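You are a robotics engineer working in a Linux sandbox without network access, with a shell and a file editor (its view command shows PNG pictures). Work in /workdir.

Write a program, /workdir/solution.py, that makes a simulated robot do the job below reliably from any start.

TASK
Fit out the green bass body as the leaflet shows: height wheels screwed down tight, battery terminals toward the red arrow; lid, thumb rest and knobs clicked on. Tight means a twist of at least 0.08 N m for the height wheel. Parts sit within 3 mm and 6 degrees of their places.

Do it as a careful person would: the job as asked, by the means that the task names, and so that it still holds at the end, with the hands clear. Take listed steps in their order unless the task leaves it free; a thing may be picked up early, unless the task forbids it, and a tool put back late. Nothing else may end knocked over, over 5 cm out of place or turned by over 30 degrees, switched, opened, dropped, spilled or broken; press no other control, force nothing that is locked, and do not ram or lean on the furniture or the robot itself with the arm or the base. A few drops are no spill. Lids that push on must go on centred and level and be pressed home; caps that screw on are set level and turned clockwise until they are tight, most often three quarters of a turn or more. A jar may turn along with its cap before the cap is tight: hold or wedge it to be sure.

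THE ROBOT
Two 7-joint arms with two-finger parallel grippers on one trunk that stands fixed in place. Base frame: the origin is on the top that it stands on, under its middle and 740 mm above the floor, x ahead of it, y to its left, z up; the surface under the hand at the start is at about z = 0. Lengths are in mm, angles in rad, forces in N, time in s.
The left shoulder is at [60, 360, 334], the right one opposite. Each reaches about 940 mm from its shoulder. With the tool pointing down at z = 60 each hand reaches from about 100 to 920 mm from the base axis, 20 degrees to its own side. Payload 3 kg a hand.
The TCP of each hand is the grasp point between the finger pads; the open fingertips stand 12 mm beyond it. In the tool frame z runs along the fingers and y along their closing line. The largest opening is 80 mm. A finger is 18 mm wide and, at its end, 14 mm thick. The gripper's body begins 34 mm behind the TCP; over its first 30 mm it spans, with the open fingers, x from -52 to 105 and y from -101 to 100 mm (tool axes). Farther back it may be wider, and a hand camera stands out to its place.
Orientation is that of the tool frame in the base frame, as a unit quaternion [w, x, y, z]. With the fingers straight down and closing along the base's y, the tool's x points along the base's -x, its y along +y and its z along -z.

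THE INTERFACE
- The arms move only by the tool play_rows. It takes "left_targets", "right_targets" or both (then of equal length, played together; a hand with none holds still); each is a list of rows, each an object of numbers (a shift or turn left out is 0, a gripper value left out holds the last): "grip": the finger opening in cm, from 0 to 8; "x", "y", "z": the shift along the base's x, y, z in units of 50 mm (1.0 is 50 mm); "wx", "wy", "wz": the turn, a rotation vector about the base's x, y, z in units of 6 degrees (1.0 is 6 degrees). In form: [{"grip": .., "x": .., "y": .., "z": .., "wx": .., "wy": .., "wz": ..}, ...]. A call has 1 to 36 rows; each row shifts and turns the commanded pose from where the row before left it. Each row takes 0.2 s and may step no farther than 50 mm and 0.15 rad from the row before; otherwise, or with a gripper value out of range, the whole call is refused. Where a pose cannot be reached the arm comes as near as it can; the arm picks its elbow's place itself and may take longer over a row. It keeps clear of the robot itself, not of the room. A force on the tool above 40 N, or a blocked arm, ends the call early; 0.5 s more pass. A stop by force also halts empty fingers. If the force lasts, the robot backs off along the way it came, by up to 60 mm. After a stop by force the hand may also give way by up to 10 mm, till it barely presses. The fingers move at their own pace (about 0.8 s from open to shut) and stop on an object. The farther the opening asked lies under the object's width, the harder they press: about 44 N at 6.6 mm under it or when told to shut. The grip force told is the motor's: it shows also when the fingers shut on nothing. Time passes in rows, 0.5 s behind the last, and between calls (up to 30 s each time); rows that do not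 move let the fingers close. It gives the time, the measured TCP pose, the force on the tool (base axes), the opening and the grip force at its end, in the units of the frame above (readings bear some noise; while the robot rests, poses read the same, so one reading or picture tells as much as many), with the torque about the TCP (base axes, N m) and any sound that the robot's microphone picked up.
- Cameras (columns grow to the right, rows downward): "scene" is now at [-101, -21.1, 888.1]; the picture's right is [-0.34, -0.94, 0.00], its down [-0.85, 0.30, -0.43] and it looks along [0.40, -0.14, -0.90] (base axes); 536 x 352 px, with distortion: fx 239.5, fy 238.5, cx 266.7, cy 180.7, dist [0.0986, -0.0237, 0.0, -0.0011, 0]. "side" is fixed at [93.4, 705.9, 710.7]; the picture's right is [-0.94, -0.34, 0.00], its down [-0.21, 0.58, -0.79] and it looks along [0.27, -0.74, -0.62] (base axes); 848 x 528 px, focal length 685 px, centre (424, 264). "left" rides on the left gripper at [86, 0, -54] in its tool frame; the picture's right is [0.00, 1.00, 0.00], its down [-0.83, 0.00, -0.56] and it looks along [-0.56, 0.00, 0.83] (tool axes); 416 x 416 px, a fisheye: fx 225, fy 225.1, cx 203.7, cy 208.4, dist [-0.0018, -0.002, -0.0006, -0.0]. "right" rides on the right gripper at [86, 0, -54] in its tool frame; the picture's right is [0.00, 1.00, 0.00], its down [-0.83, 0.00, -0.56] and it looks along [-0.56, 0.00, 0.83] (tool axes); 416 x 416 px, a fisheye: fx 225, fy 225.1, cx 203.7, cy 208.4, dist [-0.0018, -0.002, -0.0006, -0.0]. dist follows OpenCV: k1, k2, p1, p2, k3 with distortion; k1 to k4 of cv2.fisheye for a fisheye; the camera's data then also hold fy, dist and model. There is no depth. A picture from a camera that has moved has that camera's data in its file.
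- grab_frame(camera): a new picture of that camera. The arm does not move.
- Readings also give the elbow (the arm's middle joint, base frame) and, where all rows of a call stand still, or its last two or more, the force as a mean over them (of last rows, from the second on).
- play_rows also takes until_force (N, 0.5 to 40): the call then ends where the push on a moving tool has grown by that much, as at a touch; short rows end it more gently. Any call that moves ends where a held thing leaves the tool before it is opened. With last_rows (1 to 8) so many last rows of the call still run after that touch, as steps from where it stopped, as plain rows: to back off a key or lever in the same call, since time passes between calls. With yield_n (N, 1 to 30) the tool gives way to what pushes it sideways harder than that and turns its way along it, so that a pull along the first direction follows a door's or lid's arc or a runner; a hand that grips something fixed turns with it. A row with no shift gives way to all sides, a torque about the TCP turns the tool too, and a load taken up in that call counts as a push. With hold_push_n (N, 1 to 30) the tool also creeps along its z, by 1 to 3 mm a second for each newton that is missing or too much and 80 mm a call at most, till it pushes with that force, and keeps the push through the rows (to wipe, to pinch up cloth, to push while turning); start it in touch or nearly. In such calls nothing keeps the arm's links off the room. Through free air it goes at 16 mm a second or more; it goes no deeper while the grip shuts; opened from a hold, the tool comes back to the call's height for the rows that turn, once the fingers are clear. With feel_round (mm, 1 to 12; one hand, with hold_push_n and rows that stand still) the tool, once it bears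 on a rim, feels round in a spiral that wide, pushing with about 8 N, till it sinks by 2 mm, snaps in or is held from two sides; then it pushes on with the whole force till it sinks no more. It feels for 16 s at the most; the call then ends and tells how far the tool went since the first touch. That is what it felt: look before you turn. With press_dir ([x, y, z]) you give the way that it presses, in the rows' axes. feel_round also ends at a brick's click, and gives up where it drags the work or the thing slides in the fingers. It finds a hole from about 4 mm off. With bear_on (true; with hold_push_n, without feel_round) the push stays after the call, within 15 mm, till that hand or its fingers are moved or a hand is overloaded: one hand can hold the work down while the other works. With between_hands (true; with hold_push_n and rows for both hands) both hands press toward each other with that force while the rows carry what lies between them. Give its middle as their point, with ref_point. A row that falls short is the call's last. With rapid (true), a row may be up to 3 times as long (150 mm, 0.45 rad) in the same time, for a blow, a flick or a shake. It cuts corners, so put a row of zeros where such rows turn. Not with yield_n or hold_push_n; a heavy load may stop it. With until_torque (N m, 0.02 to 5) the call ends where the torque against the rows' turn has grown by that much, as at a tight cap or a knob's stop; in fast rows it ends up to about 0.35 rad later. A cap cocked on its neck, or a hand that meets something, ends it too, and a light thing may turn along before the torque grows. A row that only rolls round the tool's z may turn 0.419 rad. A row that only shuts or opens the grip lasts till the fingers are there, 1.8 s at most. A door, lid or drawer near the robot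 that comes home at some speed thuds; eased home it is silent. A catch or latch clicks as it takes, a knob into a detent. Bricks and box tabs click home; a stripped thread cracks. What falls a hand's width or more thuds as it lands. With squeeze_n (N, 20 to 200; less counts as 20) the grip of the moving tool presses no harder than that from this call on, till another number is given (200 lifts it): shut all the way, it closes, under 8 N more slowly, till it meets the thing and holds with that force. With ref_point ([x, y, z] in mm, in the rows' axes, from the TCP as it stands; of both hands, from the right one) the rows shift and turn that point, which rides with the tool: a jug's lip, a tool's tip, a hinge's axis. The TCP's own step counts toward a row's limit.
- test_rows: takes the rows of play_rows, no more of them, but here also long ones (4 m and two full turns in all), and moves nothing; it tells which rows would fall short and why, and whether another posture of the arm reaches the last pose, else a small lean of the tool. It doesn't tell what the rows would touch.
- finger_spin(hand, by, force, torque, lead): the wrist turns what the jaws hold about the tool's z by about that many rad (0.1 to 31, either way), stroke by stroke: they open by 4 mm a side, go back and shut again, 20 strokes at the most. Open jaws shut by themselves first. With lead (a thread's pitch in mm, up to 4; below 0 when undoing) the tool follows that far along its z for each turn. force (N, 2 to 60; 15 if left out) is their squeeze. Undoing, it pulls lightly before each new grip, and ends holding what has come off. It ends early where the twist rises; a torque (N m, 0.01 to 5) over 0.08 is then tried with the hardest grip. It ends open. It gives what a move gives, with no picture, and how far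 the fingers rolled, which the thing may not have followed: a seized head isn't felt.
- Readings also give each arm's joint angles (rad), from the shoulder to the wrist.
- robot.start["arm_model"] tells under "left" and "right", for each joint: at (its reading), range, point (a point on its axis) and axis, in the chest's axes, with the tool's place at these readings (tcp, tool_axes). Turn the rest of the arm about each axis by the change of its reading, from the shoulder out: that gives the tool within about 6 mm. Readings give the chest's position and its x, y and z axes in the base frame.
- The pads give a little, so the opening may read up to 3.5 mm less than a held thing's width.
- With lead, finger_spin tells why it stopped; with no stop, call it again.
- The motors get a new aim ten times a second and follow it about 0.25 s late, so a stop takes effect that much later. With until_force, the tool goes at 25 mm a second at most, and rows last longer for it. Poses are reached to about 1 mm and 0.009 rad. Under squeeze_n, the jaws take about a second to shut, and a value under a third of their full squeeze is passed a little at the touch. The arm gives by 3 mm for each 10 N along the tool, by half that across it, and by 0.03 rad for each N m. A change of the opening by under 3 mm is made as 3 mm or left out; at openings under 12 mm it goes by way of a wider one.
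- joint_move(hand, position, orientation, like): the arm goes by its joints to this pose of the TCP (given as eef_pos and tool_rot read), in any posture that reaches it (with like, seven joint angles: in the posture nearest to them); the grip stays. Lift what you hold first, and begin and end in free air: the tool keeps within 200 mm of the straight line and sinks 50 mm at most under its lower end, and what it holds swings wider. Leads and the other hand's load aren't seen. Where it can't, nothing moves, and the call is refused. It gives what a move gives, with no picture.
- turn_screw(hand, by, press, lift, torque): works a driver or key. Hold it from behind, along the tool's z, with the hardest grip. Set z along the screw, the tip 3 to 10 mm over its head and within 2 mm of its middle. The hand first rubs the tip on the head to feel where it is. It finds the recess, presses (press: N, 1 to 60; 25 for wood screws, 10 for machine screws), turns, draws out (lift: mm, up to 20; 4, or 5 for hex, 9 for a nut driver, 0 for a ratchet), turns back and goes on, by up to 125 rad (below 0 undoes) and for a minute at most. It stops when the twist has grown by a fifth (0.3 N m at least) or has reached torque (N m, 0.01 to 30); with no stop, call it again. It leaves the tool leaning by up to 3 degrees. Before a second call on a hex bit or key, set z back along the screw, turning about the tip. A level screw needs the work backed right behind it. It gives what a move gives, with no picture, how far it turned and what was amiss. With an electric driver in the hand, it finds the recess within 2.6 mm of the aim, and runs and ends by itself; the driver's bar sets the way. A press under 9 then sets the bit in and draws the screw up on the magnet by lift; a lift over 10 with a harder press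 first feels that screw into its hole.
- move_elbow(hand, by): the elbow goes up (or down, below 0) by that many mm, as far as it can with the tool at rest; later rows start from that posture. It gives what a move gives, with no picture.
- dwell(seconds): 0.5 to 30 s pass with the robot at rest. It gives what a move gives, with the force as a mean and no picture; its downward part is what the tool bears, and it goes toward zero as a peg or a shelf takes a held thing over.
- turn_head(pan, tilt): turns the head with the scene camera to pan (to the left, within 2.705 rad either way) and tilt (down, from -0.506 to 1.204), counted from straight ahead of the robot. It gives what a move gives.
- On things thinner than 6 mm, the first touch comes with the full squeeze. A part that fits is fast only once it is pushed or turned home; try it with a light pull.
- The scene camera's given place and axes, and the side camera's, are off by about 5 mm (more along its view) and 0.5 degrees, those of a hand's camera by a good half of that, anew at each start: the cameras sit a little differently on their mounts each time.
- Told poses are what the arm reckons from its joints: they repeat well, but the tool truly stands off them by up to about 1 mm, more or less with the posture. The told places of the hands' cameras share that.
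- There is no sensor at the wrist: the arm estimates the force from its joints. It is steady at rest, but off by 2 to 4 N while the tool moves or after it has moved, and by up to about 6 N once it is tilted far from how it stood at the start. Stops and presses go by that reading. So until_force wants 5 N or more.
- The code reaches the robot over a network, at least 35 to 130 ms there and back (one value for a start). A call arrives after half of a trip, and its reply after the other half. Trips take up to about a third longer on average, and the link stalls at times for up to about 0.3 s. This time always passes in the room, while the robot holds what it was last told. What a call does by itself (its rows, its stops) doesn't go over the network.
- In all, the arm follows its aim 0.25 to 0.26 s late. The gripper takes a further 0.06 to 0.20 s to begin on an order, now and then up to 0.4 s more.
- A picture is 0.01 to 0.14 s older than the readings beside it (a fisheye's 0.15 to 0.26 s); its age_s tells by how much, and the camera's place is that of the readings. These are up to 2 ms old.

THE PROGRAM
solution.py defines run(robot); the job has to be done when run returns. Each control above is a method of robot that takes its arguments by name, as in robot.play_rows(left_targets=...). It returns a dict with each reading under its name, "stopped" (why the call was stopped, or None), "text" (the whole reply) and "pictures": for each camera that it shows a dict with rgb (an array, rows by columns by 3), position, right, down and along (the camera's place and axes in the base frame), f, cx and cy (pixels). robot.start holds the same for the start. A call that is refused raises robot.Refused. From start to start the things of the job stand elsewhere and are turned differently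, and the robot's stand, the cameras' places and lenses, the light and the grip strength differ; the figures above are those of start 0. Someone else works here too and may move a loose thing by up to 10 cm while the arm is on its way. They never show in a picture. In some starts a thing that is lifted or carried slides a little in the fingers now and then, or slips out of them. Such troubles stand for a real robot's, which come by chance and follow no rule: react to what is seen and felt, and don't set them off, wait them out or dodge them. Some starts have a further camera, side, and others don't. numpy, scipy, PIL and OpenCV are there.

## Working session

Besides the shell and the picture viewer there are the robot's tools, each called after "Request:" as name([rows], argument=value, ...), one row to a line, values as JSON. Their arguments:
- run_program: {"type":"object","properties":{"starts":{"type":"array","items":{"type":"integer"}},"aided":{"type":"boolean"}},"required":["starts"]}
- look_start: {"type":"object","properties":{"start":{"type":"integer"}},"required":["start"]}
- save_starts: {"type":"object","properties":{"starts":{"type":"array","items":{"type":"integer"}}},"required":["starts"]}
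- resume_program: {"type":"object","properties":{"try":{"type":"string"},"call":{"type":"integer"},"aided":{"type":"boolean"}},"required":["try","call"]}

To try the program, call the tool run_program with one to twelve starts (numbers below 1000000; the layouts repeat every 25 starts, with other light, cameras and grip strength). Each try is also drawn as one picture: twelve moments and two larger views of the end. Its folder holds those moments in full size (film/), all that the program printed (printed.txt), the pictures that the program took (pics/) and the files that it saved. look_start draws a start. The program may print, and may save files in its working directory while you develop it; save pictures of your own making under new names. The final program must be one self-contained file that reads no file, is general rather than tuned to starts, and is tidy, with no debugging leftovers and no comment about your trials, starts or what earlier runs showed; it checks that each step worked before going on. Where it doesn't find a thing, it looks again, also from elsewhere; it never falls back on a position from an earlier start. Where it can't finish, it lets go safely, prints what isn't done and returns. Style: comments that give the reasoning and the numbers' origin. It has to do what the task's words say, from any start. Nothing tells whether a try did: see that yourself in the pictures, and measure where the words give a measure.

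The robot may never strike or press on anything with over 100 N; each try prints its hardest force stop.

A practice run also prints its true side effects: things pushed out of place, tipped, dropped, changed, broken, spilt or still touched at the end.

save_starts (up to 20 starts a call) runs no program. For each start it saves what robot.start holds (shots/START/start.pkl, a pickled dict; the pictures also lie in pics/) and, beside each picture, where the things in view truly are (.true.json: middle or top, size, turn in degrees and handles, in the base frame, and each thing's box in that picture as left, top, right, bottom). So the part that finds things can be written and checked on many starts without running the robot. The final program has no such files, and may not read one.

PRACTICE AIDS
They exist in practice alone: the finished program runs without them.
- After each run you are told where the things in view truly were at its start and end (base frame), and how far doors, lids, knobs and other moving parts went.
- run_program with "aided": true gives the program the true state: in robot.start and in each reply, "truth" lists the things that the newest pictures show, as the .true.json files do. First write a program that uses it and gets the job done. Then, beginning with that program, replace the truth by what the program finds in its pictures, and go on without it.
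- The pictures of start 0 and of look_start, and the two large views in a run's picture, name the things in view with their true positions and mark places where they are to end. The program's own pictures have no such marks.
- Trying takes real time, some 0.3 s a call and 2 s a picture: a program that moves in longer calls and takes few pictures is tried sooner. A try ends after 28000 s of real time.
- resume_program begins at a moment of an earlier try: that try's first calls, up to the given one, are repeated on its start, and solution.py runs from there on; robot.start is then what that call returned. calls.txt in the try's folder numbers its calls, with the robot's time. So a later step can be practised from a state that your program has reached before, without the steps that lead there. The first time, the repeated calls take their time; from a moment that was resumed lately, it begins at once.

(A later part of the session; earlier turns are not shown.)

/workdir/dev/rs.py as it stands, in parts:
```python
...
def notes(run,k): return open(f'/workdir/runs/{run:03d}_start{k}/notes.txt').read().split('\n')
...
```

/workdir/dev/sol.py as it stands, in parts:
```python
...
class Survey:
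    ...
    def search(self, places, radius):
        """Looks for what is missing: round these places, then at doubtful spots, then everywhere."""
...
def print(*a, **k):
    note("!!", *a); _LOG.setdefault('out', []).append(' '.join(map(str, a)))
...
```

Request:
run_program(starts=[75,76,77,78,79,80,81,82,83,84,85,86], aided=true)

```text
start 75: the program ran to its end; ended at 1270 s after 823 calls; force stops 0; side effects: none; picture: runs/021_start75/film.png
truly, at the start (base frame, mm): pickup pad middle [111.0, -560.0, 6.0], turned -48.0 degrees; soapbar pickup middle [495.0, -656.0, 10.0], turned 120.0 degrees; pickup pad middle [393.0, -483.0, 6.0], turned -70.0 degrees; soapbar pickup middle [548.0, -553.0, 10.0], turned -176.0 degrees; bridge bar middle [311.0, 108.0, 6.0], turned -90.0 degrees; saddle middle [404.0, 283.0, 8.0], turned 54.0 degrees; saddle middle [178.0, 139.0, 8.0], turned -108.0 degrees; saddle middle [222.0, 207.0, 8.0], turned 177.0 degrees; saddle middle [440.0, 300.0, 8.0], turned -49.0 degrees; tailpiece middle [322.0, 199.0, 7.0], turned 58.0 degrees; nine-volt battery middle [396.0, -660.0, 9.0], turned -96.0 degrees; height wheel middle [133.0, 272.0, 4.0], turned 54.0 degrees; height wheel middle [628.0, 190.0, 4.0], turned -132.0 degrees; battery lid middle [221.0, -481.0, 7.0], turned -97.0 degrees; wooden thumb rest middle [418.0, 116.0, 8.0], turned 130.0 degrees; black knurled knob middle [584.0, 98.0, 9.0], turned -138.0 degrees
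truly, at the end (base frame, mm): pickup pad middle [324.0, -225.0, 32.0], turned 90.0 degrees; soapbar pickup middle [324.0, -224.0, 47.0], turned -90.0 degrees; pickup pad middle [324.0, -122.0, 32.0], turned -90.0 degrees; soapbar pickup middle [324.0, -123.0, 47.0], turned -90.0 degrees; bridge bar middle [324.0, -53.0, 59.0], turned -90.0 degrees; saddle middle [315.0, -53.0, 67.0], turned 91.0 degrees; saddle middle [333.0, -53.0, 67.0], turned -89.0 degrees; saddle middle [352.0, -53.0, 67.0], turned 90.0 degrees; saddle middle [295.0, -53.0, 67.0], turned -89.0 degrees; tailpiece middle [324.0, 3.0, 52.0], turned 90.0 degrees; height wheel middle [278.0, -53.0, 49.0], turned 56.0 degrees; height wheel middle [370.0, -52.0, 49.0], turned -160.0 degrees; battery lid middle [428.0, -69.0, 51.0], turned 90.0 degrees; wooden thumb rest middle [403.0, -174.0, 53.0], turned 90.0 degrees; black knurled knob middle [204.0, -60.0, 56.0], turned -169.0 degrees; black knurled knob middle [226.0, -17.0, 56.0], turned 9.0 degrees
done 19 troubles 2 sim 1269.9 real 1822 ["black knob: the left arm can't get down to the black knob that way", 'chrome knob: the chrome knob is no longer where it was']

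start 76: the program ran to its end; ended at 1225 s after 783 calls; force stops 0; side effects: none; picture: runs/021_start76/film.png
truly, at the start (base frame, mm): pickup pad middle [239.0, -439.0, 6.0], turned -4.0 degrees; soapbar pickup middle [598.0, -404.0, 10.0], turned -120.0 degrees; pickup pad middle [434.0, -517.0, 6.0], turned -62.0 degrees; soapbar pickup middle [557.0, -544.0, 10.0], turned 97.0 degrees; bridge bar middle [441.0, 179.0, 6.0], turned 79.0 degrees; saddle middle [644.0, 250.0, 8.0], turned -163.0 degrees; saddle middle [544.0, 142.0, 8.0], turned 128.0 degrees; saddle middle [113.0, 83.0, 8.0], turned -119.0 degrees; saddle middle [369.0, 303.0, 8.0], turned 109.0 degrees; tailpiece middle [226.0, 195.0, 7.0], turned -86.0 degrees; nine-volt battery middle [143.0, -466.0, 9.0], turned 141.0 degrees; height wheel middle [63.0, -55.0, 4.0], turned 109.0 degrees; height wheel middle [317.0, 180.0, 4.0], turned 73.0 degrees; battery lid middle [386.0, -410.0, 7.0], turned 86.0 degrees; wooden thumb rest middle [455.0, 289.0, 8.0], turned -75.0 degrees; black knurled knob middle [560.0, 315.0, 9.0], turned 101.0 degrees
truly, at the end (base frame, mm): pickup pad middle [325.0, -175.0, 32.0], turned 90.0 degrees; soapbar pickup middle [325.0, -175.0, 47.0], turned -90.0 degrees; pickup pad middle [325.0, -73.0, 32.0], turned -90.0 degrees; soapbar pickup middle [325.0, -73.0, 47.0], turned 90.0 degrees; bridge bar middle [324.0, -3.0, 59.0], turned 90.0 degrees; saddle middle [314.0, -3.0, 67.0], turned 90.0 degrees; saddle middle [333.0, -3.0, 67.0], turned 90.0 degrees; saddle middle [352.0, -3.0, 67.0], turned -89.0 degrees; saddle middle [295.0, -4.0, 67.0], turned 91.0 degrees; tailpiece middle [324.0, 53.0, 52.0], turned -90.0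 degrees; nine-volt battery middle [428.0, -20.0, 35.0], turned -90.0 degrees; height wheel middle [278.0, -3.0, 49.0], turned 139.0 degrees; height wheel middle [370.0, -3.0, 49.0], turned 43.0 degrees; battery lid middle [428.0, -20.0, 51.0], turned 90.0 degrees; wooden thumb rest middle [403.0, -125.0, 53.0], turned -90.0 degrees; black knurled knob middle [226.0, 33.0, 56.0], turned 45.0 degrees
done 19 troubles 2 sim 1224.5 real 1776 ['height wheel: joint_move was refused: it found no way there; nothing m', 'height wheel: no clear way for the right arm']

start 77: the program ran to its end; ended at 565 s after 303 calls; force stops 2, the hardest at 53 N; side effects: none; picture: runs/021_start77/film.png
truly, at the start (base frame, mm): pickup pad middle [510.0, -354.0, 6.0], turned 111.0 degrees; soapbar pickup middle [240.0, -315.0, 10.0], turned 63.0 degrees; pickup pad middle [264.0, -218.0, 6.0], turned -83.0 degrees; soapbar pickup middle [671.0, -286.0, 10.0], turned -10.0 degrees; bridge bar middle [346.0, 437.0, 6.0], turned 77.0 degrees; saddle middle [449.0, 531.0, 8.0], turned -124.0 degrees; saddle middle [471.0, 428.0, 8.0], turned -174.0 degrees; saddle middle [507.0, 500.0, 8.0], turned 36.0 degrees; saddle middle [341.0, 551.0, 8.0], turned -64.0 degrees; tailpiece middle [119.0, 195.0, 7.0], turned -145.0 degrees; nine-volt battery middle [466.0, -231.0, 9.0], turned 41.0 degrees; height wheel middle [640.0, 370.0, 4.0], turned 167.0 degrees; height wheel middle [588.0, 386.0, 4.0], turned 116.0 degrees; battery lid middle [123.0, -186.0, 7.0], turned -14.0 degrees; wooden thumb rest middle [691.0, 384.0, 8.0], turned 82.0 degrees; black knurled knob middle [414.0, 620.0, 9.0], turned 76.0 degrees
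truly, at the end (base frame, mm): pickup pad middle [367.0, 127.0, 32.0], turned 92.0 degrees; soapbar pickup middle [367.0, 128.0, 47.0], turned 92.0 degrees; pickup pad middle [370.0, 25.0, 32.0], turned -88.0 degrees; soapbar pickup middle [370.0, 25.0, 47.0], turned 91.0 degrees; bridge bar middle [346.0, 437.0, 6.0], turned 77.0 degrees; saddle middle [449.0, 531.0, 8.0], turned -124.0 degrees; saddle middle [471.0, 428.0, 8.0], turned -174.0 degrees; saddle middle [507.0, 500.0, 8.0], turned 36.0 degrees; saddle middle [341.0, 551.0, 8.0], turned -64.0 degrees; tailpiece middle [119.0, 195.0, 7.0], turned -145.0 degrees; nine-volt battery middle [466.0, -231.0, 9.0], turned 41.0 degrees; height wheel middle [318.0, 196.0, 52.0], turned -120.0 degrees; height wheel middle [410.0, 199.0, 49.0], turned 89.0 degrees; battery lid middle [123.0, -186.0, 7.0], turned -14.0 degrees; wooden thumb rest middle [691.0, 384.0, 8.0], turned 82.0 degrees; black knurled knob middle [414.0, 620.0, 9.0], turned 76.0 degrees
done 5 troubles 30 sim 565.2 real 910 ['height wheel: no height wheel is to be found', 'Stopped: the height wheel would not go into its place. Not fitted: hei']

start 78: the program ran to its end; ended at 1378 s after 861 calls; force stops 2, the hardest at 40 N; side effects: none; picture: runs/021_start78/film.png
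truly, at the start (base frame, mm): pickup pad middle [608.0, -469.0, 6.0], turned 35.0 degrees; soapbar pickup middle [457.0, -649.0, 10.0], turned 99.0 degrees; pickup pad middle [310.0, -517.0, 6.0], turned -80.0 degrees; soapbar pickup middle [84.0, -484.0, 10.0], turned -71.0 degrees; bridge bar middle [337.0, 137.0, 6.0], turned 164.0 degrees; saddle middle [526.0, 328.0, 8.0], turned -109.0 degrees; saddle middle [321.0, 317.0, 8.0], turned 73.0 degrees; saddle middle [479.0, 136.0, 8.0], turned -161.0 degrees; saddle middle [211.0, 194.0, 8.0], turned -83.0 degrees; tailpiece middle [598.0, 119.0, 7.0], turned -153.0 degrees; nine-volt battery middle [410.0, -480.0, 9.0], turned -93.0 degrees; height wheel middle [535.0, 146.0, 4.0], turned -139.0 degrees; height wheel middle [544.0, 240.0, 4.0], turned -125.0 degrees; battery lid middle [324.0, -604.0, 7.0], turned -116.0 degrees; wooden thumb rest middle [421.0, 196.0, 8.0], turned -94.0 degrees; black knurled knob middle [372.0, 232.0, 9.0], turned -170.0 degrees
truly, at the end (base frame, mm): soapbar pickup middle [325.0, -123.0, 47.0], turned 90.0 degrees; pickup pad middle [325.0, -122.0, 32.0], turned -90.0 degrees; soapbar pickup middle [324.0, -225.0, 47.0], turned 90.0 degrees; bridge bar middle [324.0, -52.0, 59.0], turned 90.0 degrees; saddle middle [314.0, -53.0, 67.0], turned -90.0 degrees; saddle middle [353.0, -52.0, 67.0], turned 90.0 degrees; saddle middle [295.0, -52.0, 67.0], turned 90.0 degrees; saddle middle [334.0, -52.0, 67.0], turned -90.0 degrees; tailpiece middle [325.0, 4.0, 52.0], turned -90.0 degrees; nine-volt battery middle [428.0, -72.0, 35.0], turned -90.0 degrees; height wheel middle [278.0, -53.0, 49.0], turned -168.0 degrees; height wheel middle [370.0, -53.0, 49.0], turned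 -171.0 degrees; battery lid middle [428.0, -69.0, 51.0], turned -90.0 degrees; wooden thumb rest middle [403.0, -174.0, 53.0], turned -90.0 degrees; black knurled knob middle [226.0, -17.0, 56.0], turned 160.0 degrees; black knurled knob middle [204.0, -60.0, 56.0], turned 97.0 degrees
done 19 troubles 3 sim 1377.8 real 1977 ['pad: the right arm was stopped: stopped in row 12 (right hand): the fo', 'pickup: no clear way for the right arm']

start 79: the program ran to its end; ended at 309 s after 212 calls; force stops 0; side effects: none; picture: runs/021_start79/film.png
truly, at the start (base frame, mm): pickup pad middle [408.0, -430.0, 6.0], turned -111.0 degrees; soapbar pickup middle [407.0, -524.0, 10.0], turned 35.0 degrees; pickup pad middle [305.0, -468.0, 6.0], turned -117.0 degrees; soapbar pickup middle [128.0, -509.0, 10.0], turned 7.0 degrees; bridge bar middle [399.0, 158.0, 6.0], turned -94.0 degrees; saddle middle [283.0, 315.0, 8.0], turned 88.0 degrees; saddle middle [64.0, 117.0, 8.0], turned 22.0 degrees; saddle middle [246.0, 164.0, 8.0], turned -6.0 degrees; saddle middle [320.0, 357.0, 8.0], turned 168.0 degrees; tailpiece middle [541.0, 181.0, 7.0], turned 175.0 degrees; nine-volt battery middle [186.0, -618.0, 9.0], turned 122.0 degrees; height wheel middle [229.0, 217.0, 4.0], turned 49.0 degrees; height wheel middle [232.0, 280.0, 4.0], turned -116.0 degrees; battery lid middle [317.0, -563.0, 7.0], turned 111.0 degrees; wooden thumb rest middle [421.0, 258.0, 8.0], turned -173.0 degrees; black knurled knob middle [295.0, 212.0, 9.0], turned 87.0 degrees
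truly, at the end (base frame, mm): pickup pad middle [275.0, -73.0, 32.0], turned 89.0 degrees; soapbar pickup middle [407.0, -524.0, 10.0], turned 35.0 degrees; pickup pad middle [305.0, -468.0, 6.0], turned -117.0 degrees; soapbar pickup middle [128.0, -509.0, 10.0], turned 7.0 degrees; bridge bar middle [399.0, 158.0, 6.0], turned -94.0 degrees; saddle middle [283.0, 315.0, 8.0], turned 88.0 degrees; saddle middle [64.0, 117.0, 8.0], turned 22.0 degrees; saddle middle [246.0, 164.0, 8.0], turned -6.0 degrees; saddle middle [320.0, 357.0, 8.0], turned 168.0 degrees; tailpiece middle [541.0, 181.0, 7.0], turned 175.0 degrees; nine-volt battery middle [186.0, -618.0, 9.0], turned 122.0 degrees; height wheel middle [229.0, 217.0, 4.0], turned 49.0 degrees; height wheel middle [232.0, 280.0, 4.0], turned -116.0 degrees; battery lid middle [317.0, -563.0, 7.0], turned 111.0 degrees; wooden thumb rest middle [421.0, 258.0, 8.0], turned -173.0 degrees; black knurled knob middle [295.0, 212.0, 9.0], turned 87.0 degrees
done 0 troubles 32 sim 309.4 real 606 ['Stopped: the pad would not go into its place. Not fitted: pad, pad, pi', 'The left arm stays where it is: no clear way for the left arm']

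start 80: the program ran to its end; ended at 1372 s after 926 calls; force stops 1, the hardest at 40 N; side effects: none; picture: runs/021_start80/film.png
truly, at the start (base frame, mm): pickup pad middle [146.0, -248.0, 6.0], turned 31.0 degrees; soapbar pickup middle [650.0, -377.0, 10.0], turned 157.0 degrees; pickup pad middle [346.0, -261.0, 6.0], turned -127.0 degrees; soapbar pickup middle [434.0, -401.0, 10.0], turned -104.0 degrees; bridge bar middle [347.0, 512.0, 6.0], turned -166.0 degrees; saddle middle [496.0, 500.0, 8.0], turned 77.0 degrees; saddle middle [197.0, 492.0, 8.0], turned 155.0 degrees; saddle middle [230.0, 513.0, 8.0], turned -80.0 degrees; saddle middle [540.0, 531.0, 8.0], turned -18.0 degrees; tailpiece middle [506.0, 392.0, 7.0], turned -70.0 degrees; nine-volt battery middle [564.0, -213.0, 9.0], turned 134.0 degrees; height wheel middle [544.0, 483.0, 4.0], turned 142.0 degrees; height wheel middle [293.0, 399.0, 4.0], turned -99.0 degrees; battery lid middle [317.0, -418.0, 7.0], turned -1.0 degrees; wooden thumb rest middle [686.0, 432.0, 8.0], turned -93.0 degrees; black knurled knob middle [617.0, 378.0, 9.0], turned -108.0 degrees
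truly, at the end (base frame, mm): pickup pad middle [375.0, 25.0, 32.0], turned 89.0 degrees; soapbar pickup middle [374.0, 25.0, 47.0], turned -90.0 degrees; pickup pad middle [375.0, 127.0, 32.0], turned -90.0 degrees; soapbar pickup middle [375.0, 127.0, 47.0], turned -90.0 degrees; bridge bar middle [374.0, 197.0, 59.0], turned -90.0 degrees; saddle middle [365.0, 197.0, 67.0], turned 90.0 degrees; saddle middle [403.0, 197.0, 67.0], turned 90.0 degrees; saddle middle [384.0, 197.0, 67.0], turned -89.0 degrees; saddle middle [346.0, 196.0, 67.0], turned -90.0 degrees; tailpiece middle [374.0, 253.0, 52.0], turned -90.0 degrees; nine-volt battery middle [479.0, 179.0, 35.0], turned -90.0 degrees; height wheel middle [420.0, 197.0, 49.0], turned 112.0 degrees; height wheel middle [328.0, 197.0, 49.0], turned 111.0 degrees; battery lid middle [478.0, 180.0, 51.0], turned 90.0 degrees; wooden thumb rest middle [453.0, 75.0, 53.0], turned -90.0 degrees; black knurled knob middle [254.0, 190.0, 56.0], turned 8.0 degrees
done 19 troubles 1 sim 1371.5 real 2013 ['pad: the left arm was stopped: stopped in row 11 (left hand): the forc']

start 81: the program ran to its end; ended at 4361 s after 2397 calls; force stops 0; side effects: none; picture: runs/021_start81/film.png
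truly, at the start (base frame, mm): pickup pad middle [194.0, -225.0, 6.0], turned 42.0 degrees; soapbar pickup middle [514.0, -236.0, 10.0], turned 79.0 degrees; pickup pad middle [346.0, -226.0, 6.0], turned -90.0 degrees; soapbar pickup middle [604.0, -377.0, 10.0], turned 64.0 degrees; bridge bar middle [431.0, 349.0, 6.0], turned 118.0 degrees; saddle middle [290.0, 366.0, 8.0], turned -168.0 degrees; saddle middle [287.0, 400.0, 8.0], turned -178.0 degrees; saddle middle [214.0, 471.0, 8.0], turned -122.0 degrees; saddle middle [524.0, 458.0, 8.0], turned 172.0 degrees; tailpiece middle [654.0, 487.0, 7.0], turned 76.0 degrees; nine-volt battery middle [278.0, -319.0, 9.0], turned 55.0 degrees; height wheel middle [316.0, 327.0, 4.0], turned 88.0 degrees; height wheel middle [425.0, 500.0, 4.0], turned 66.0 degrees; battery lid middle [367.0, -368.0, 7.0], turned -38.0 degrees; wooden thumb rest middle [435.0, 419.0, 8.0], turned -9.0 degrees; black knurled knob middle [446.0, 594.0, 9.0], turned 120.0 degrees
truly, at the end (base frame, mm): pickup pad middle [375.0, 26.0, 32.0], turned 91.0 degrees; soapbar pickup middle [375.0, 128.0, 47.0], turned 90.0 degrees; pickup pad middle [374.0, 128.0, 32.0], turned -90.0 degrees; soapbar pickup middle [375.0, 26.0, 47.0], turned 90.0 degrees; bridge bar middle [374.0, 197.0, 59.0], turned 90.0 degrees; saddle middle [383.0, 197.0, 67.0], turned 90.0 degrees; saddle middle [364.0, 197.0, 67.0], turned 90.0 degrees; saddle middle [402.0, 197.0, 67.0], turned -90.0 degrees; saddle middle [346.0, 197.0, 67.0], turned 90.0 degrees; tailpiece middle [375.0, 254.0, 52.0], turned 90.0 degrees; nine-volt battery middle [478.0, 180.0, 35.0], turned -90.0 degrees; height wheel middle [329.0, 198.0, 49.0], turned 29.0 degrees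; height wheel middle [421.0, 198.0, 49.0], turned 75.0 degrees; battery lid middle [479.0, 181.0, 51.0], turned 90.0 degrees; wooden thumb rest middle [453.0, 76.0, 53.0], turned -90.0 degrees; black knurled knob middle [276.0, 233.0, 56.0], turned 4.0 degrees
done 16 troubles 30 sim 4360.8 real 10420 ['black knob: the black knob is no longer where it was', 'Stopped: the black knob would not go into its place. Not fitted: black']

start 82: the program ran to its end; ended at 1219 s after 799 calls; force stops 0; side effects: none; picture: runs/021_start82/film.png
truly, at the start (base frame, mm): pickup pad middle [304.0, -591.0, 6.0], turned 101.0 degrees; soapbar pickup middle [98.0, -501.0, 10.0], turned -101.0 degrees; pickup pad middle [270.0, -525.0, 6.0], turned -95.0 degrees; soapbar pickup middle [466.0, -565.0, 10.0], turned 1.0 degrees; bridge bar middle [401.0, 116.0, 6.0], turned -78.0 degrees; saddle middle [269.0, 293.0, 8.0], turned 24.0 degrees; saddle middle [439.0, 268.0, 8.0], turned 119.0 degrees; saddle middle [602.0, 90.0, 8.0], turned 91.0 degrees; saddle middle [558.0, 120.0, 8.0], turned 49.0 degrees; tailpiece middle [551.0, 239.0, 7.0], turned 39.0 degrees; nine-volt battery middle [125.0, -654.0, 9.0], turned 121.0 degrees; height wheel middle [102.0, -16.0, 4.0], turned -110.0 degrees; height wheel middle [180.0, 174.0, 4.0], turned 131.0 degrees; battery lid middle [604.0, -513.0, 7.0], turned -133.0 degrees; wooden thumb rest middle [241.0, 131.0, 8.0], turned -60.0 degrees; black knurled knob middle [300.0, 125.0, 9.0], turned 97.0 degrees
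truly, at the end (base frame, mm): pickup pad middle [325.0, -122.0, 32.0], turned 91.0 degrees; soapbar pickup middle [325.0, -225.0, 47.0], turned -90.0 degrees; pickup pad middle [324.0, -225.0, 32.0], turned -91.0 degrees; soapbar pickup middle [325.0, -123.0, 47.0], turned 90.0 degrees; bridge bar middle [325.0, -53.0, 59.0], turned -90.0 degrees; saddle middle [334.0, -53.0, 67.0], turned -90.0 degrees; saddle middle [296.0, -53.0, 67.0], turned 89.0 degrees; saddle middle [353.0, -53.0, 67.0], turned 91.0 degrees; saddle middle [315.0, -53.0, 67.0], turned 90.0 degrees; tailpiece middle [325.0, 4.0, 52.0], turned 90.0 degrees; nine-volt battery middle [428.0, -71.0, 35.0], turned -90.0 degrees; height wheel middle [279.0, -53.0, 49.0], turned -78.0 degrees; height wheel middle [371.0, -53.0, 49.0], turned 101.0 degrees; battery lid middle [429.0, -70.0, 51.0], turned 90.0 degrees; wooden thumb rest middle [403.0, -175.0, 53.0], turned -90.0 degrees; black knurled knob middle [205.0, -60.0, 56.0], turned 71.0 degrees
done 19 troubles 1 sim 1218.9 real 1827 ['pad: the pad is no longer where it was']

start 83: the program ran to its end; ended at 7415 s after 5188 calls; force stops 0; side effects: none; picture: runs/021_start83/film.png
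truly, at the start (base frame, mm): pickup pad middle [379.0, -417.0, 6.0], turned -112.0 degrees; soapbar pickup middle [647.0, -577.0, 10.0], turned 144.0 degrees; pickup pad middle [254.0, -501.0, 6.0], turned -102.0 degrees; soapbar pickup middle [534.0, -573.0, 10.0], turned -156.0 degrees; bridge bar middle [373.0, 172.0, 6.0], turned -55.0 degrees; saddle middle [283.0, 264.0, 8.0], turned -20.0 degrees; saddle middle [325.0, 247.0, 8.0], turned 123.0 degrees; saddle middle [267.0, 187.0, 8.0], turned 27.0 degrees; saddle middle [522.0, 308.0, 8.0], turned -49.0 degrees; tailpiece middle [525.0, 238.0, 7.0], turned -95.0 degrees; height wheel middle [557.0, 160.0, 4.0], turned -98.0 degrees; height wheel middle [478.0, 127.0, 4.0], turned -139.0 degrees; battery lid middle [399.0, -599.0, 7.0], turned -113.0 degrees; wooden thumb rest middle [475.0, 193.0, 8.0], turned -177.0 degrees; black knurled knob middle [473.0, 369.0, 9.0], turned 177.0 degrees; black knurled knob middle [363.0, 324.0, 9.0], turned 0.0 degrees
truly, at the end (base frame, mm): pickup pad middle [375.0, -175.0, 32.0], turned -90.0 degrees; soapbar pickup middle [375.0, -175.0, 47.0], turned -90.0 degrees; pickup pad middle [376.0, -73.0, 32.0], turned 90.0 degrees; soapbar pickup middle [374.0, -73.0, 47.0], turned -90.0 degrees; bridge bar middle [374.0, -2.0, 59.0], turned -90.0 degrees; saddle middle [384.0, -2.0, 67.0], turned -90.0 degrees; saddle middle [365.0, -3.0, 67.0], turned 90.0 degrees; saddle middle [357.0, 176.0, 7.0], turned -60.0 degrees; saddle middle [346.0, -3.0, 67.0], turned -90.0 degrees; tailpiece middle [525.0, 238.0, 7.0], turned -95.0 degrees; nine-volt battery middle [164.0, -444.0, 9.0], turned 77.0 degrees; height wheel middle [421.0, -3.0, 49.0], turned -129.0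 degrees; height wheel middle [329.0, -3.0, 49.0], turned -139.0 degrees; battery lid middle [399.0, -599.0, 7.0], turned -113.0 degrees; wooden thumb rest middle [475.0, 193.0, 8.0], turned -177.0 degrees; black knurled knob middle [473.0, 369.0, 9.0], turned 177.0 degrees
done 10 troubles 33 sim 7414.8 real 8436 ['saddle: no saddle is to be found', 'Stopped: the saddle would not go into its place. Not fitted: saddle, t']

start 84: the program ran to its end; ended at 1409 s after 893 calls; force stops 0; side effects: none; picture: runs/021_start84/film.png
truly, at the start (base frame, mm): pickup pad middle [242.0, -304.0, 6.0], turned -142.0 degrees; soapbar pickup middle [529.0, -219.0, 10.0], turned -96.0 degrees; pickup pad middle [397.0, -320.0, 6.0], turned -63.0 degrees; soapbar pickup middle [654.0, -238.0, 10.0], turned 162.0 degrees; bridge bar middle [482.0, 524.0, 6.0], turned -162.0 degrees; saddle middle [204.0, 374.0, 8.0], turned -167.0 degrees; saddle middle [364.0, 480.0, 8.0], turned 139.0 degrees; saddle middle [574.0, 316.0, 8.0], turned 115.0 degrees; saddle middle [570.0, 371.0, 8.0], turned -132.0 degrees; tailpiece middle [650.0, 428.0, 7.0], turned -121.0 degrees; nine-volt battery middle [101.0, -11.0, 9.0], turned -24.0 degrees; height wheel middle [246.0, 499.0, 4.0], turned 127.0 degrees; height wheel middle [432.0, 352.0, 4.0], turned 89.0 degrees; battery lid middle [146.0, -102.0, 7.0], turned -46.0 degrees; wooden thumb rest middle [487.0, 366.0, 8.0], turned -78.0 degrees; black knurled knob middle [361.0, 365.0, 9.0], turned 96.0 degrees
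truly, at the end (base frame, mm): soapbar pickup middle [375.0, 127.0, 47.0], turned -90.0 degrees; pickup pad middle [374.0, 127.0, 32.0], turned -90.0 degrees; soapbar pickup middle [375.0, 26.0, 47.0], turned -90.0 degrees; bridge bar middle [374.0, 197.0, 59.0], turned -90.0 degrees; saddle middle [403.0, 197.0, 67.0], turned 90.0 degrees; saddle middle [346.0, 196.0, 67.0], turned 90.0 degrees; saddle middle [383.0, 196.0, 67.0], turned 90.0 degrees; saddle middle [364.0, 197.0, 67.0], turned -90.0 degrees; tailpiece middle [374.0, 254.0, 52.0], turned -90.0 degrees; nine-volt battery middle [479.0, 179.0, 35.0], turned -90.0 degrees; height wheel middle [328.0, 197.0, 49.0], turned 77.0 degrees; height wheel middle [420.0, 197.0, 49.0], turned 73.0 degrees; battery lid middle [478.0, 181.0, 51.0], turned 90.0 degrees; wooden thumb rest middle [453.0, 75.0, 53.0], turned -90.0 degrees; black knurled knob middle [276.0, 233.0, 56.0], turned 39.0 degrees; black knurled knob middle [254.0, 190.0, 56.0], turned 151.0 degrees
done 19 troubles 5 sim 1408.7 real 2007 ['saddle: the saddle slipped out of the left hand', 'black knob: no clear way for the right arm']

start 85: the program ran to its end; ended at 1364 s after 876 calls; force stops 0; side effects: none; picture: runs/021_start85/film.png
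truly, at the start (base frame, mm): pickup pad middle [141.0, -568.0, 6.0], turned 155.0 degrees; soapbar pickup middle [335.0, -616.0, 10.0], turned 116.0 degrees; pickup pad middle [375.0, -535.0, 6.0], turned -100.0 degrees; soapbar pickup middle [221.0, -458.0, 10.0], turned -114.0 degrees; bridge bar middle [632.0, 257.0, 6.0], turned -23.0 degrees; saddle middle [175.0, 280.0, 8.0], turned -14.0 degrees; saddle middle [555.0, 205.0, 8.0], turned 120.0 degrees; saddle middle [183.0, 236.0, 8.0], turned -4.0 degrees; saddle middle [596.0, 88.0, 8.0], turned -136.0 degrees; tailpiece middle [376.0, 302.0, 7.0], turned -163.0 degrees; nine-volt battery middle [49.0, -216.0, 9.0], turned -78.0 degrees; height wheel middle [221.0, 166.0, 4.0], turned -87.0 degrees; height wheel middle [439.0, 110.0, 4.0], turned 25.0 degrees; battery lid middle [235.0, -585.0, 7.0], turned 93.0 degrees; wooden thumb rest middle [135.0, 143.0, 8.0], turned -168.0 degrees; black knurled knob middle [457.0, 170.0, 9.0], turned -165.0 degrees
truly, at the end (base frame, mm): pickup pad middle [325.0, -225.0, 32.0], turned -90.0 degrees; soapbar pickup middle [324.0, -122.0, 47.0], turned 91.0 degrees; pickup pad middle [325.0, -122.0, 32.0], turned -90.0 degrees; soapbar pickup middle [324.0, -224.0, 47.0], turned -90.0 degrees; bridge bar middle [325.0, -53.0, 59.0], turned -90.0 degrees; saddle middle [354.0, -54.0, 67.0], turned -89.0 degrees; saddle middle [297.0, -53.0, 67.0], turned 90.0 degrees; saddle middle [316.0, -54.0, 67.0], turned -90.0 degrees; saddle middle [334.0, -54.0, 67.0], turned -90.0 degrees; tailpiece middle [324.0, 4.0, 52.0], turned 90.0 degrees; nine-volt battery middle [429.0, -68.0, 35.0], turned -89.0 degrees; height wheel middle [279.0, -53.0, 49.0], turned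 -117.0 degrees; height wheel middle [371.0, -53.0, 49.0], turned -5.0 degrees; battery lid middle [429.0, -69.0, 51.0], turned -90.0 degrees; wooden thumb rest middle [403.0, -175.0, 53.0], turned 90.0 degrees; black knurled knob middle [226.0, -17.0, 56.0], turned 166.0 degrees
done 19 troubles 2 sim 1363.5 real 1898 ['battery: joint_move was refused: it found no way there; nothing moved', "battery: the right arm can't get down to the battery that way"]

start 86: the program ran to its end; ended at 1431 s after 885 calls; force stops 1, the hardest at 40 N; side effects: none; picture: runs/021_start86/film.png
truly, at the start (base frame, mm): pickup pad middle [437.0, -494.0, 6.0], turned -81.0 degrees; soapbar pickup middle [401.0, -411.0, 10.0], turned -96.0 degrees; pickup pad middle [196.0, -437.0, 6.0], turned -98.0 degrees; soapbar pickup middle [558.0, -551.0, 10.0], turned -142.0 degrees; bridge bar middle [403.0, 241.0, 6.0], turned 163.0 degrees; saddle middle [465.0, 114.0, 8.0], turned -49.0 degrees; saddle middle [267.0, 309.0, 8.0], turned 169.0 degrees; saddle middle [560.0, 117.0, 8.0], turned 148.0 degrees; saddle middle [613.0, 151.0, 8.0], turned -59.0 degrees; tailpiece middle [352.0, 365.0, 7.0], turned -97.0 degrees; nine-volt battery middle [345.0, -580.0, 9.0], turned 51.0 degrees; height wheel middle [243.0, 201.0, 4.0], turned 20.0 degrees; height wheel middle [307.0, 235.0, 4.0], turned -63.0 degrees; battery lid middle [422.0, -574.0, 7.0], turned 49.0 degrees; wooden thumb rest middle [189.0, 238.0, 8.0], turned 62.0 degrees; black knurled knob middle [469.0, 217.0, 9.0], turned -9.0 degrees
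truly, at the end (base frame, mm): pickup pad middle [274.0, -73.0, 32.0], turned 90.0 degrees; soapbar pickup middle [275.0, -72.0, 47.0], turned 90.0 degrees; pickup pad middle [274.0, -175.0, 32.0], turned -90.0 degrees; soapbar pickup middle [275.0, -175.0, 47.0], turned 91.0 degrees; bridge bar middle [274.0, -4.0, 59.0], turned 90.0 degrees; saddle middle [302.0, -4.0, 67.0], turned -90.0 degrees; saddle middle [246.0, -3.0, 67.0], turned 90.0 degrees; saddle middle [265.0, -3.0, 67.0], turned 90.0 degrees; saddle middle [284.0, -3.0, 67.0], turned -90.0 degrees; tailpiece middle [273.0, 53.0, 52.0], turned 90.0 degrees; nine-volt battery middle [378.0, -20.0, 35.0], turned -90.0 degrees; height wheel middle [228.0, -3.0, 49.0], turned -69.0 degrees; height wheel middle [320.0, -3.0, 49.0], turned -120.0 degrees; battery lid middle [378.0, -19.0, 51.0], turned 90.0 degrees; wooden thumb rest middle [352.0, -125.0, 53.0], turned 90.0 degrees; black knurled knob middle [176.0, 33.0, 56.0], turned -40.0 degrees
done 19 troubles 1 sim 1430.9 real 2009 ['saddle: the saddle is no longer where it was']
```

```bash
cd /workdir; sed -n '/== 5 /,$p' runs/021_start77/notes.txt | cut -c1-260 | head -24; grep -n "finger_spin" runs/021_start77/spy.txt | tail -4 | cut -c1-600
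```

```text
[254 t=475 s49] == 5 height wheel things 19
[256 t=475 s49] plan height wheel [641. 371.] left awkward cost 4.0 yaw -60 lean 27 open 36
[261 t=481 s50] find_again height wheel 1.33 [-0.82  0.53] 0.00
[265 t=487 s50] grip height wheel 21.70 35.20
[271 t=498 s50] set [573.25 416.4 ] -0.37
[275 t=500 s50] plan height wheel [573. 416.] left plain cost 1.3 yaw -90 lean -0 open 36
[280 t=506 s51] find_again height wheel 1.49 [1.19 0.48] 0.00
[284 t=509 s52] find_again height wheel 1.58 [ 0.07 -0.02] -0.00
[286 t=512 s52] grip height wheel 21.70 34.70
[294 t=519 s54] body [-0.09  0.21  0.06] 0.59
[296 t=526 s54] down -0.61 [-0.    0.02] [-0.3  0.8  0.6] True
[296 t=526 s54] in at [-0.    0.02] yaw -89.90
[299 t=559 s54] spin [-6.01 -4.01 23.3 ] 5.34 the force on the tool passed i 5.30
[300 t=560 s54] STOP play_rows left joints allow a turn about the tool's z of: [0.873, -5.061] | stops so far: 2, the hardest at 53 N | stopped in row 2 (left hand): the force on the tool passed its limit at 42 N (the readings are from after the stop); the com
[300 t=560 s54] RESYNC [-4.71 -3.71  7.6 ]
[300 t=560 s54] !! height wheel: the left arm was stopped: stopped in row 2 (left hand): the force on the tool passed its limit at 42 N (the readings are from after the stop); the commanded pose is now the measured one
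[301 t=562 s54] !! height wheel: no height wheel is to be found
[301 t=562 s54] !! height wheel: no height wheel is to be found
[301 t=562 s54] !! height wheel: no height wheel is to be found
[301 t=562 s54] !! height wheel: no height wheel is to be found
[301 t=562 s54] !! height wheel: no height wheel is to be found
[301 t=562 s54] !! height wheel: no height wheel is to be found
[301 t=562 s54] !! height wheel: no height wheel is to be found
[301 t=562 s54] !! height wheel: no height wheel is to be found
246:246 t=394.5 finger_spin {'hand': 'left', 'by': 7, 'force': 15, 'torque': 0.15, 'lead': 1.25} -> pos [421.1, 197.9, 60.2] F [-2.0, -0.3, 0.5] w 35.0 g 0.1 fingers rolled: 6.999 | strokes: 4
248:248 t=423.6 finger_spin {'hand': 'left', 'by': 7, 'force': 15, 'torque': 0.15, 'lead': 1.25} -> pos [421.5, 197.6, 59.7] F [-1.7, -0.4, -2.8] w 34.7 g 0.0 fingers rolled: 6.999 | strokes: 3
250:250 t=469.6 finger_spin {'hand': 'left', 'by': 7, 'force': 15, 'torque': 0.15, 'lead': 1.25} -> pos [421.2, 197.8, 60.1] F [-2.5, 0.2, -1.7] w 33.8 g 0.1 fingers rolled: 5.009 | strokes: 6 | stopped: the twist at the wrist rose to the torque asked for
299:299 t=559.2 finger_spin {'hand': 'left', 'by': 7, 'force': 15, 'torque': 0.15, 'lead': 1.25} -> pos [322.7, 193.8, 68.3] F [1.0, -4.2, -14.6] w 5.3 g 34.7 stops so far: 1, the hardest at 53 N | stopped: the force on the tool passed its limit at 53 N (the readings are from after the stop); the commanded pose is now the measured one | fingers rolled: 5.341 | strokes: 4
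```

```bash
cd /workdir; cut -c1-200 runs/021_start79/notes.txt | head -24; tail -12 runs/021_start79/spy.txt | cut -c1-300;  grep -c ORACLE runs/021_start*/notes.txt | tr '\n' ' '
```

```text
[87 t=116 s22] == 0 pad things 19
[89 t=116 s22] plan pad [ 409. -429.] right plain cost 1.7 yaw -22 lean 0 open 46
[95 t=154 s23] find_again pad 1.66 [-0.84 -0.04] 0.59
[99 t=157 s24] find_again pad 1.72 [ 0.21 -0.16] 0.05
[101 t=160 s24] grip pad 27.00 17.80
[107 t=168 s25] body [0.14 0.13 0.21] 0.84
[108 t=170 s25] STOP play_rows right joints allow a turn about the tool's z of: [5.061, -2.269] | stopped in row 8 (right hand): the held thing left the tool; the commanded pose is now the measured on
[108 t=170 s25] RESYNC [0.05 0.34 4.41]
[108 t=170 s25] !! pad: the pad slipped out of the right hand
[212 t=309 s47] !! pad: no clear way for the left arm
[212 t=309 s47] !! pad: no clear way for the left arm
[212 t=309 s47] !! pad: no clear way for the left arm
[212 t=309 s47] !! pad: no clear way for the left arm
[212 t=309 s47] !! pad: no clear way for the left arm
[212 t=309 s47] !! pad: no clear way for the left arm
[212 t=309 s47] !! pad: no clear way for the left arm
[212 t=309 s47] !! pad: no clear way for the left arm
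[212 t=309 s47] !! pad: no clear way for the left arm
[212 t=309 s47] !! pad: no clear way for the left arm
[212 t=309 s47] !! pad: no clear way for the left arm
[212 t=309 s47] !! pad: no clear way for the left arm
[212 t=309 s47] !! pad: no clear way for the left arm
[212 t=309 s47] !! pad: no clear way for the left arm
[212 t=309 s47] !! pad: no clear way for the left arm
201 t=293.5 joint_move {'hand': 'left', 'position': [510.14, 267.11, 94.92], 'orientation': [-0.09, -0.7, 0.7, -0.09], 'like': [0.07, 0.22, 0.12, 2.52, 0.6, 0.42, 1.2]} -> pos [509.8, 267.1, 95.2] F [-0.7, -1.5, 1.7] w 79.9 g 0.1 dq 0.05 
202 t=294.7 dwell {'seconds': 0.6} -> pos [390.7, -360.8, 340.2] F [1.3, 0.5, -1.4] w 79.9 g 0.1 
203 t=294.7 grab_frame {'camera': 'left'} ->  
204 t=296.2 joint_move {'hand': 'left', 'position': [357.22, 267.28, 94.7], 'orientation': [-0.09, -0.7, 0.7, -0.09], 'like': [0.25, -0.08, 0.11, 2.95, 0.98, 0.31, 0.99]} -> pos [357.4, 267.5, 95.0] F [1.1, -0.6, 1.5] w 79.9 g 0.2 dq 0.09 
205 t=297.3 dwell {'seconds': 0.6} -> pos [390.7, -361.0, 340.2] F [1.4, 0.8, -1.3] w 79.9 g 0.0 
206 t=297.3 grab_frame {'camera': 'left'} ->  
207 t=301.6 joint_move {'hand': 'left', 'position': [386.38, 369.24, 66.67], 'orientation': [0.04, -0.69, 0.72, -0.09], 'like': [-0.45, 0.18, 0.66, 2.81, 1.56, -0.08, 0.15]} -> pos [386.0, 369.8, 66.5] F [-0.8, 0.3, 2.6] w 79.9 g 0.0 dq 0.08 
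208 t=303.5 joint_move {'hand': 'left', 'position': [334.78, 406.12, 74.21], 'orientation': [0.0, -0.68, 0.74, 0.0], 'like': [-1.06, 0.44, 1.12, 2.67, 2.13, -0.47, -0.68]} -> pos [334.5, 405.8, 74.0] F [0.4, -0.5, 1.8] w 79.9 g 0.0 dq 0.03 
209 t=305.9 joint_move {'hand': 'left', 'position': [172.81, 533.14, 77.22], 'orientation': [-0.09, -0.58, 0.81, 0.03], 'like': [-1.48, 0.29, 0.79, 2.74, 2.45, -0.46, -1.92]} -> pos [172.6, 533.3, 77.6] F [-0.9, 0.6, 2.7] w 79.9 g 0.0 dq 0.02 
210 t=308.3 joint_move {'hand': 'left', 'position': [31.81, 514.17, 94.64], 'orientation': [-0.11, -0.5, 0.86, -0.07], 'like': [-1.93, 0.16, 0.5, 2.82, 2.74, -0.46, -3.14]} -> pos [31.9, 514.6, 94.7] F [-0.4, 1.4, 1.4] w 79.9 g 0.2 dq 0.07 
211 t=309.4 dwell {'seconds': 0.6} -> pos [390.7, -360.9, 340.2] F [1.2, 1.0, -1.6] w 79.9 g 0.0 
212 t=309.4 grab_frame {'camera': 'left'} ->  
runs/021_start75/notes.txt:1 runs/021_start76/notes.txt:1 runs/021_start77/notes.txt:1 runs/021_start78/notes.txt:0 runs/021_start79/notes.txt:0 runs/021_start80/notes.txt:4 runs/021_start81/notes.txt:9 runs/021_start82/notes.txt:0 runs/021_start83/notes.txt:0 runs/021_start84/notes.txt:3 runs/021_start85/notes.txt:5 runs/021_start86/notes.txt:0 
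```

```bash
cd /workdir; sed -n '289,300p' runs/021_start77/spy.txt | sed "s/'orientation': \[[^]]*\], //" | cut -c1-330; cat > /tmp/w1.py <<'E'
import sys,re,glob,ast,numpy as np
for d in sorted(glob.glob('/workdir/runs/02[0-9]_start*')):
    like=None; out=[]; prev=False
    L=open(d+'/spy.txt').read().split('\n'); N=open(d+'/notes.txt').read()
    spins={int(m[1]):np.array([float(x) for x in m[2].split()]) for m in re.finditer(r'\[(\d+) t=\S+ \S+\] spin \[([^]]*)\]',N)}
    cur=None
    for l in L:
        if 'joint_move' in l and 'REFUSED' not in l:
            like=ast.literal_eval(l[l.index('{'):l.index('}')+1]); cur=None
        if 'finger_spin' in l:
            n=int(l.split()[0])
            if cur is None: cur=[like['hand'][0],like['like'],[],re.search(r'pos (\[[^]]*\])',l)[1]]; out.append(cur)
            cur[2].append(round(float(np.hypot(*spins[n][:2])),1))
    for o in out:
        if max(o[2])>1.0: print(d[-10:],*o)
E
python3 /tmp/w1.py
```

```text
289 t=514.7 play_rows {'left_targets': '4 rows {"z": 0.224}'} -> pos [573.6, 417.4, 57.7] F [-1.5, -0.1, -1.4] w 21.7 g 35.3 left joints allow a turn about the tool's z of: [2.618, -4.538]
290 t=516.2 joint_move {'hand': 'left', 'position': [516.98, 411.46, 129.57], 'like': [-0.11, 0.12, 0.0, 2.54, -0.0, 0.49, -1.22]} -> pos [516.8, 411.4, 129.9] F [-0.8, -2.4, -1.8] w 21.7 g 34.8 dq 0.01 
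291 t=517.8 joint_move {'hand': 'left', 'position': [329.21, 137.83, 121.57], 'like': [0.42, -0.12, 0.3, 2.88, 0.09, 0.38, -0.94]} -> pos [328.4, 137.5, 121.4] F [-1.3, 0.5, -2.3] w 21.7 g 35.0 dq 0.00 
292 t=517.8 test_rows {'left_targets': '6 rows {"x": -0.002, "y": 0.4}'} ->  every row is in reach
293 t=519.1 dwell {'seconds': 0.6} -> pos [390.3, -359.3, 340.5] F [-2.2, 1.0, 0.6] w 79.7 g 0.2 
294 t=519.1 grab_frame {'camera': 'left'} ->  
295 t=521.4 play_rows {'left_targets': '8 rows {"x": -0.002, "y": 0.24, "wy": 0.0, "wz": 0.006}'} -> pos [328.6, 197.8, 87.9] F [-1.6, 0.3, -0.1] w 21.7 g 34.9 left joints allow a turn about the tool's z of: [2.618, -3.142]
296 t=526.5 play_rows {'left_targets': '22 rows {"z": -0.024}', 'until_force': 7} -> pos [328.8, 197.9, 62.9] F [-0.3, 0.8, 0.6] w 21.4 g 35.4 left joints allow a turn about the tool's z of: [3.142, -4.014] | stopped in row 22 (left hand): the force on the tool changed by as much as was asked; the commanded pose now lies on the 
297 t=527.5 play_rows {'left_targets': '1 rows {"grip": 3.37}'} -> pos [328.6, 197.9, 62.8] F [-1.0, -0.3, -1.6] w 33.5 g 0.1 left joints allow a turn about the tool's z of: [3.142, -4.014]
298 t=528.4 play_rows {'left_targets': '1 rows {"x": 0.002, "y": -0.002, "z": -0.036, "wx": -0.027, "grip": 3.44}'} -> pos [329.1, 197.9, 61.5] F [-1.6, -0.2, -1.5] w 33.5 g 0.1 left joints allow a turn about the tool's z of: [3.142, -4.014]
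299 t=559.2 finger_spin {'hand': 'left', 'by': 7, 'force': 15, 'torque': 0.15, 'lead': 1.25} -> pos [322.7, 193.8, 68.3] F [1.0, -4.2, -14.6] w 5.3 g 34.7 stops so far: 1, the hardest at 53 N | stopped: the force on the tool passed its limit at 53 N (the readings are from after the stop); the commanded pose is now the measured o
300 t=560.2 play_rows {'left_targets': '3 rows {"x": 0.04, "y": 0.026, "z": -0.048, "wx": -0.006, "wy": -0.025, "grip": 3.44}'} -> pos [324.0, 194.1, 68.6] F [-0.8, 1.7, -1.5] w 13.6 g 0.0 left joints allow a turn about the tool's z of: [0.873, -5.061] | stops so far: 2, the hardest at 53 N | stopped in row 2 (left hand): the fo
20_start57 l [1.0, 0.2, -0.03, 2.45, 0.02, 0.5, 1.2] [0.5, 0.4, 1.6, 0.4] [277.7, -53.3, 59.8]
21_start76 l [0.92, 0.28, 0.02, 2.31, -0.01, 0.55, -0.63] [0.8, 1.1, 0.0, 0.7] [370.2, -3.4, 60.1]
21_start77 l [0.42, -0.12, 0.3, 2.88, 0.09, 0.38, -0.94] [7.2] [322.7, 193.8, 68.3]
21_start84 l [0.04, 0.06, 0.25, 2.66, -0.03, 0.43, 1.1] [1.1, 0.7, 0.6, 0.6] [419.7, 197.6, 59.1]
21_start84 l [0.79, -0.09, -0.14, 2.85, -0.03, 0.38, -0.63] [0.8, 0.4, 2.8, 0.8] [328.4, 197.9, 59.7]
21_start85 l [0.81, 0.36, 0.2, 2.2, -0.12, 0.6, -0.73] [1.4, 0.6, 0.4, 1.1] [369.9, -53.2, 60.0]
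21_start86 r [1.13, 0.13, -0.06, 2.55, 0.02, 0.46, -1.31] [1.5, 1.4, 1.5, 1.5] [319.9, -3.1, 59.4]
```

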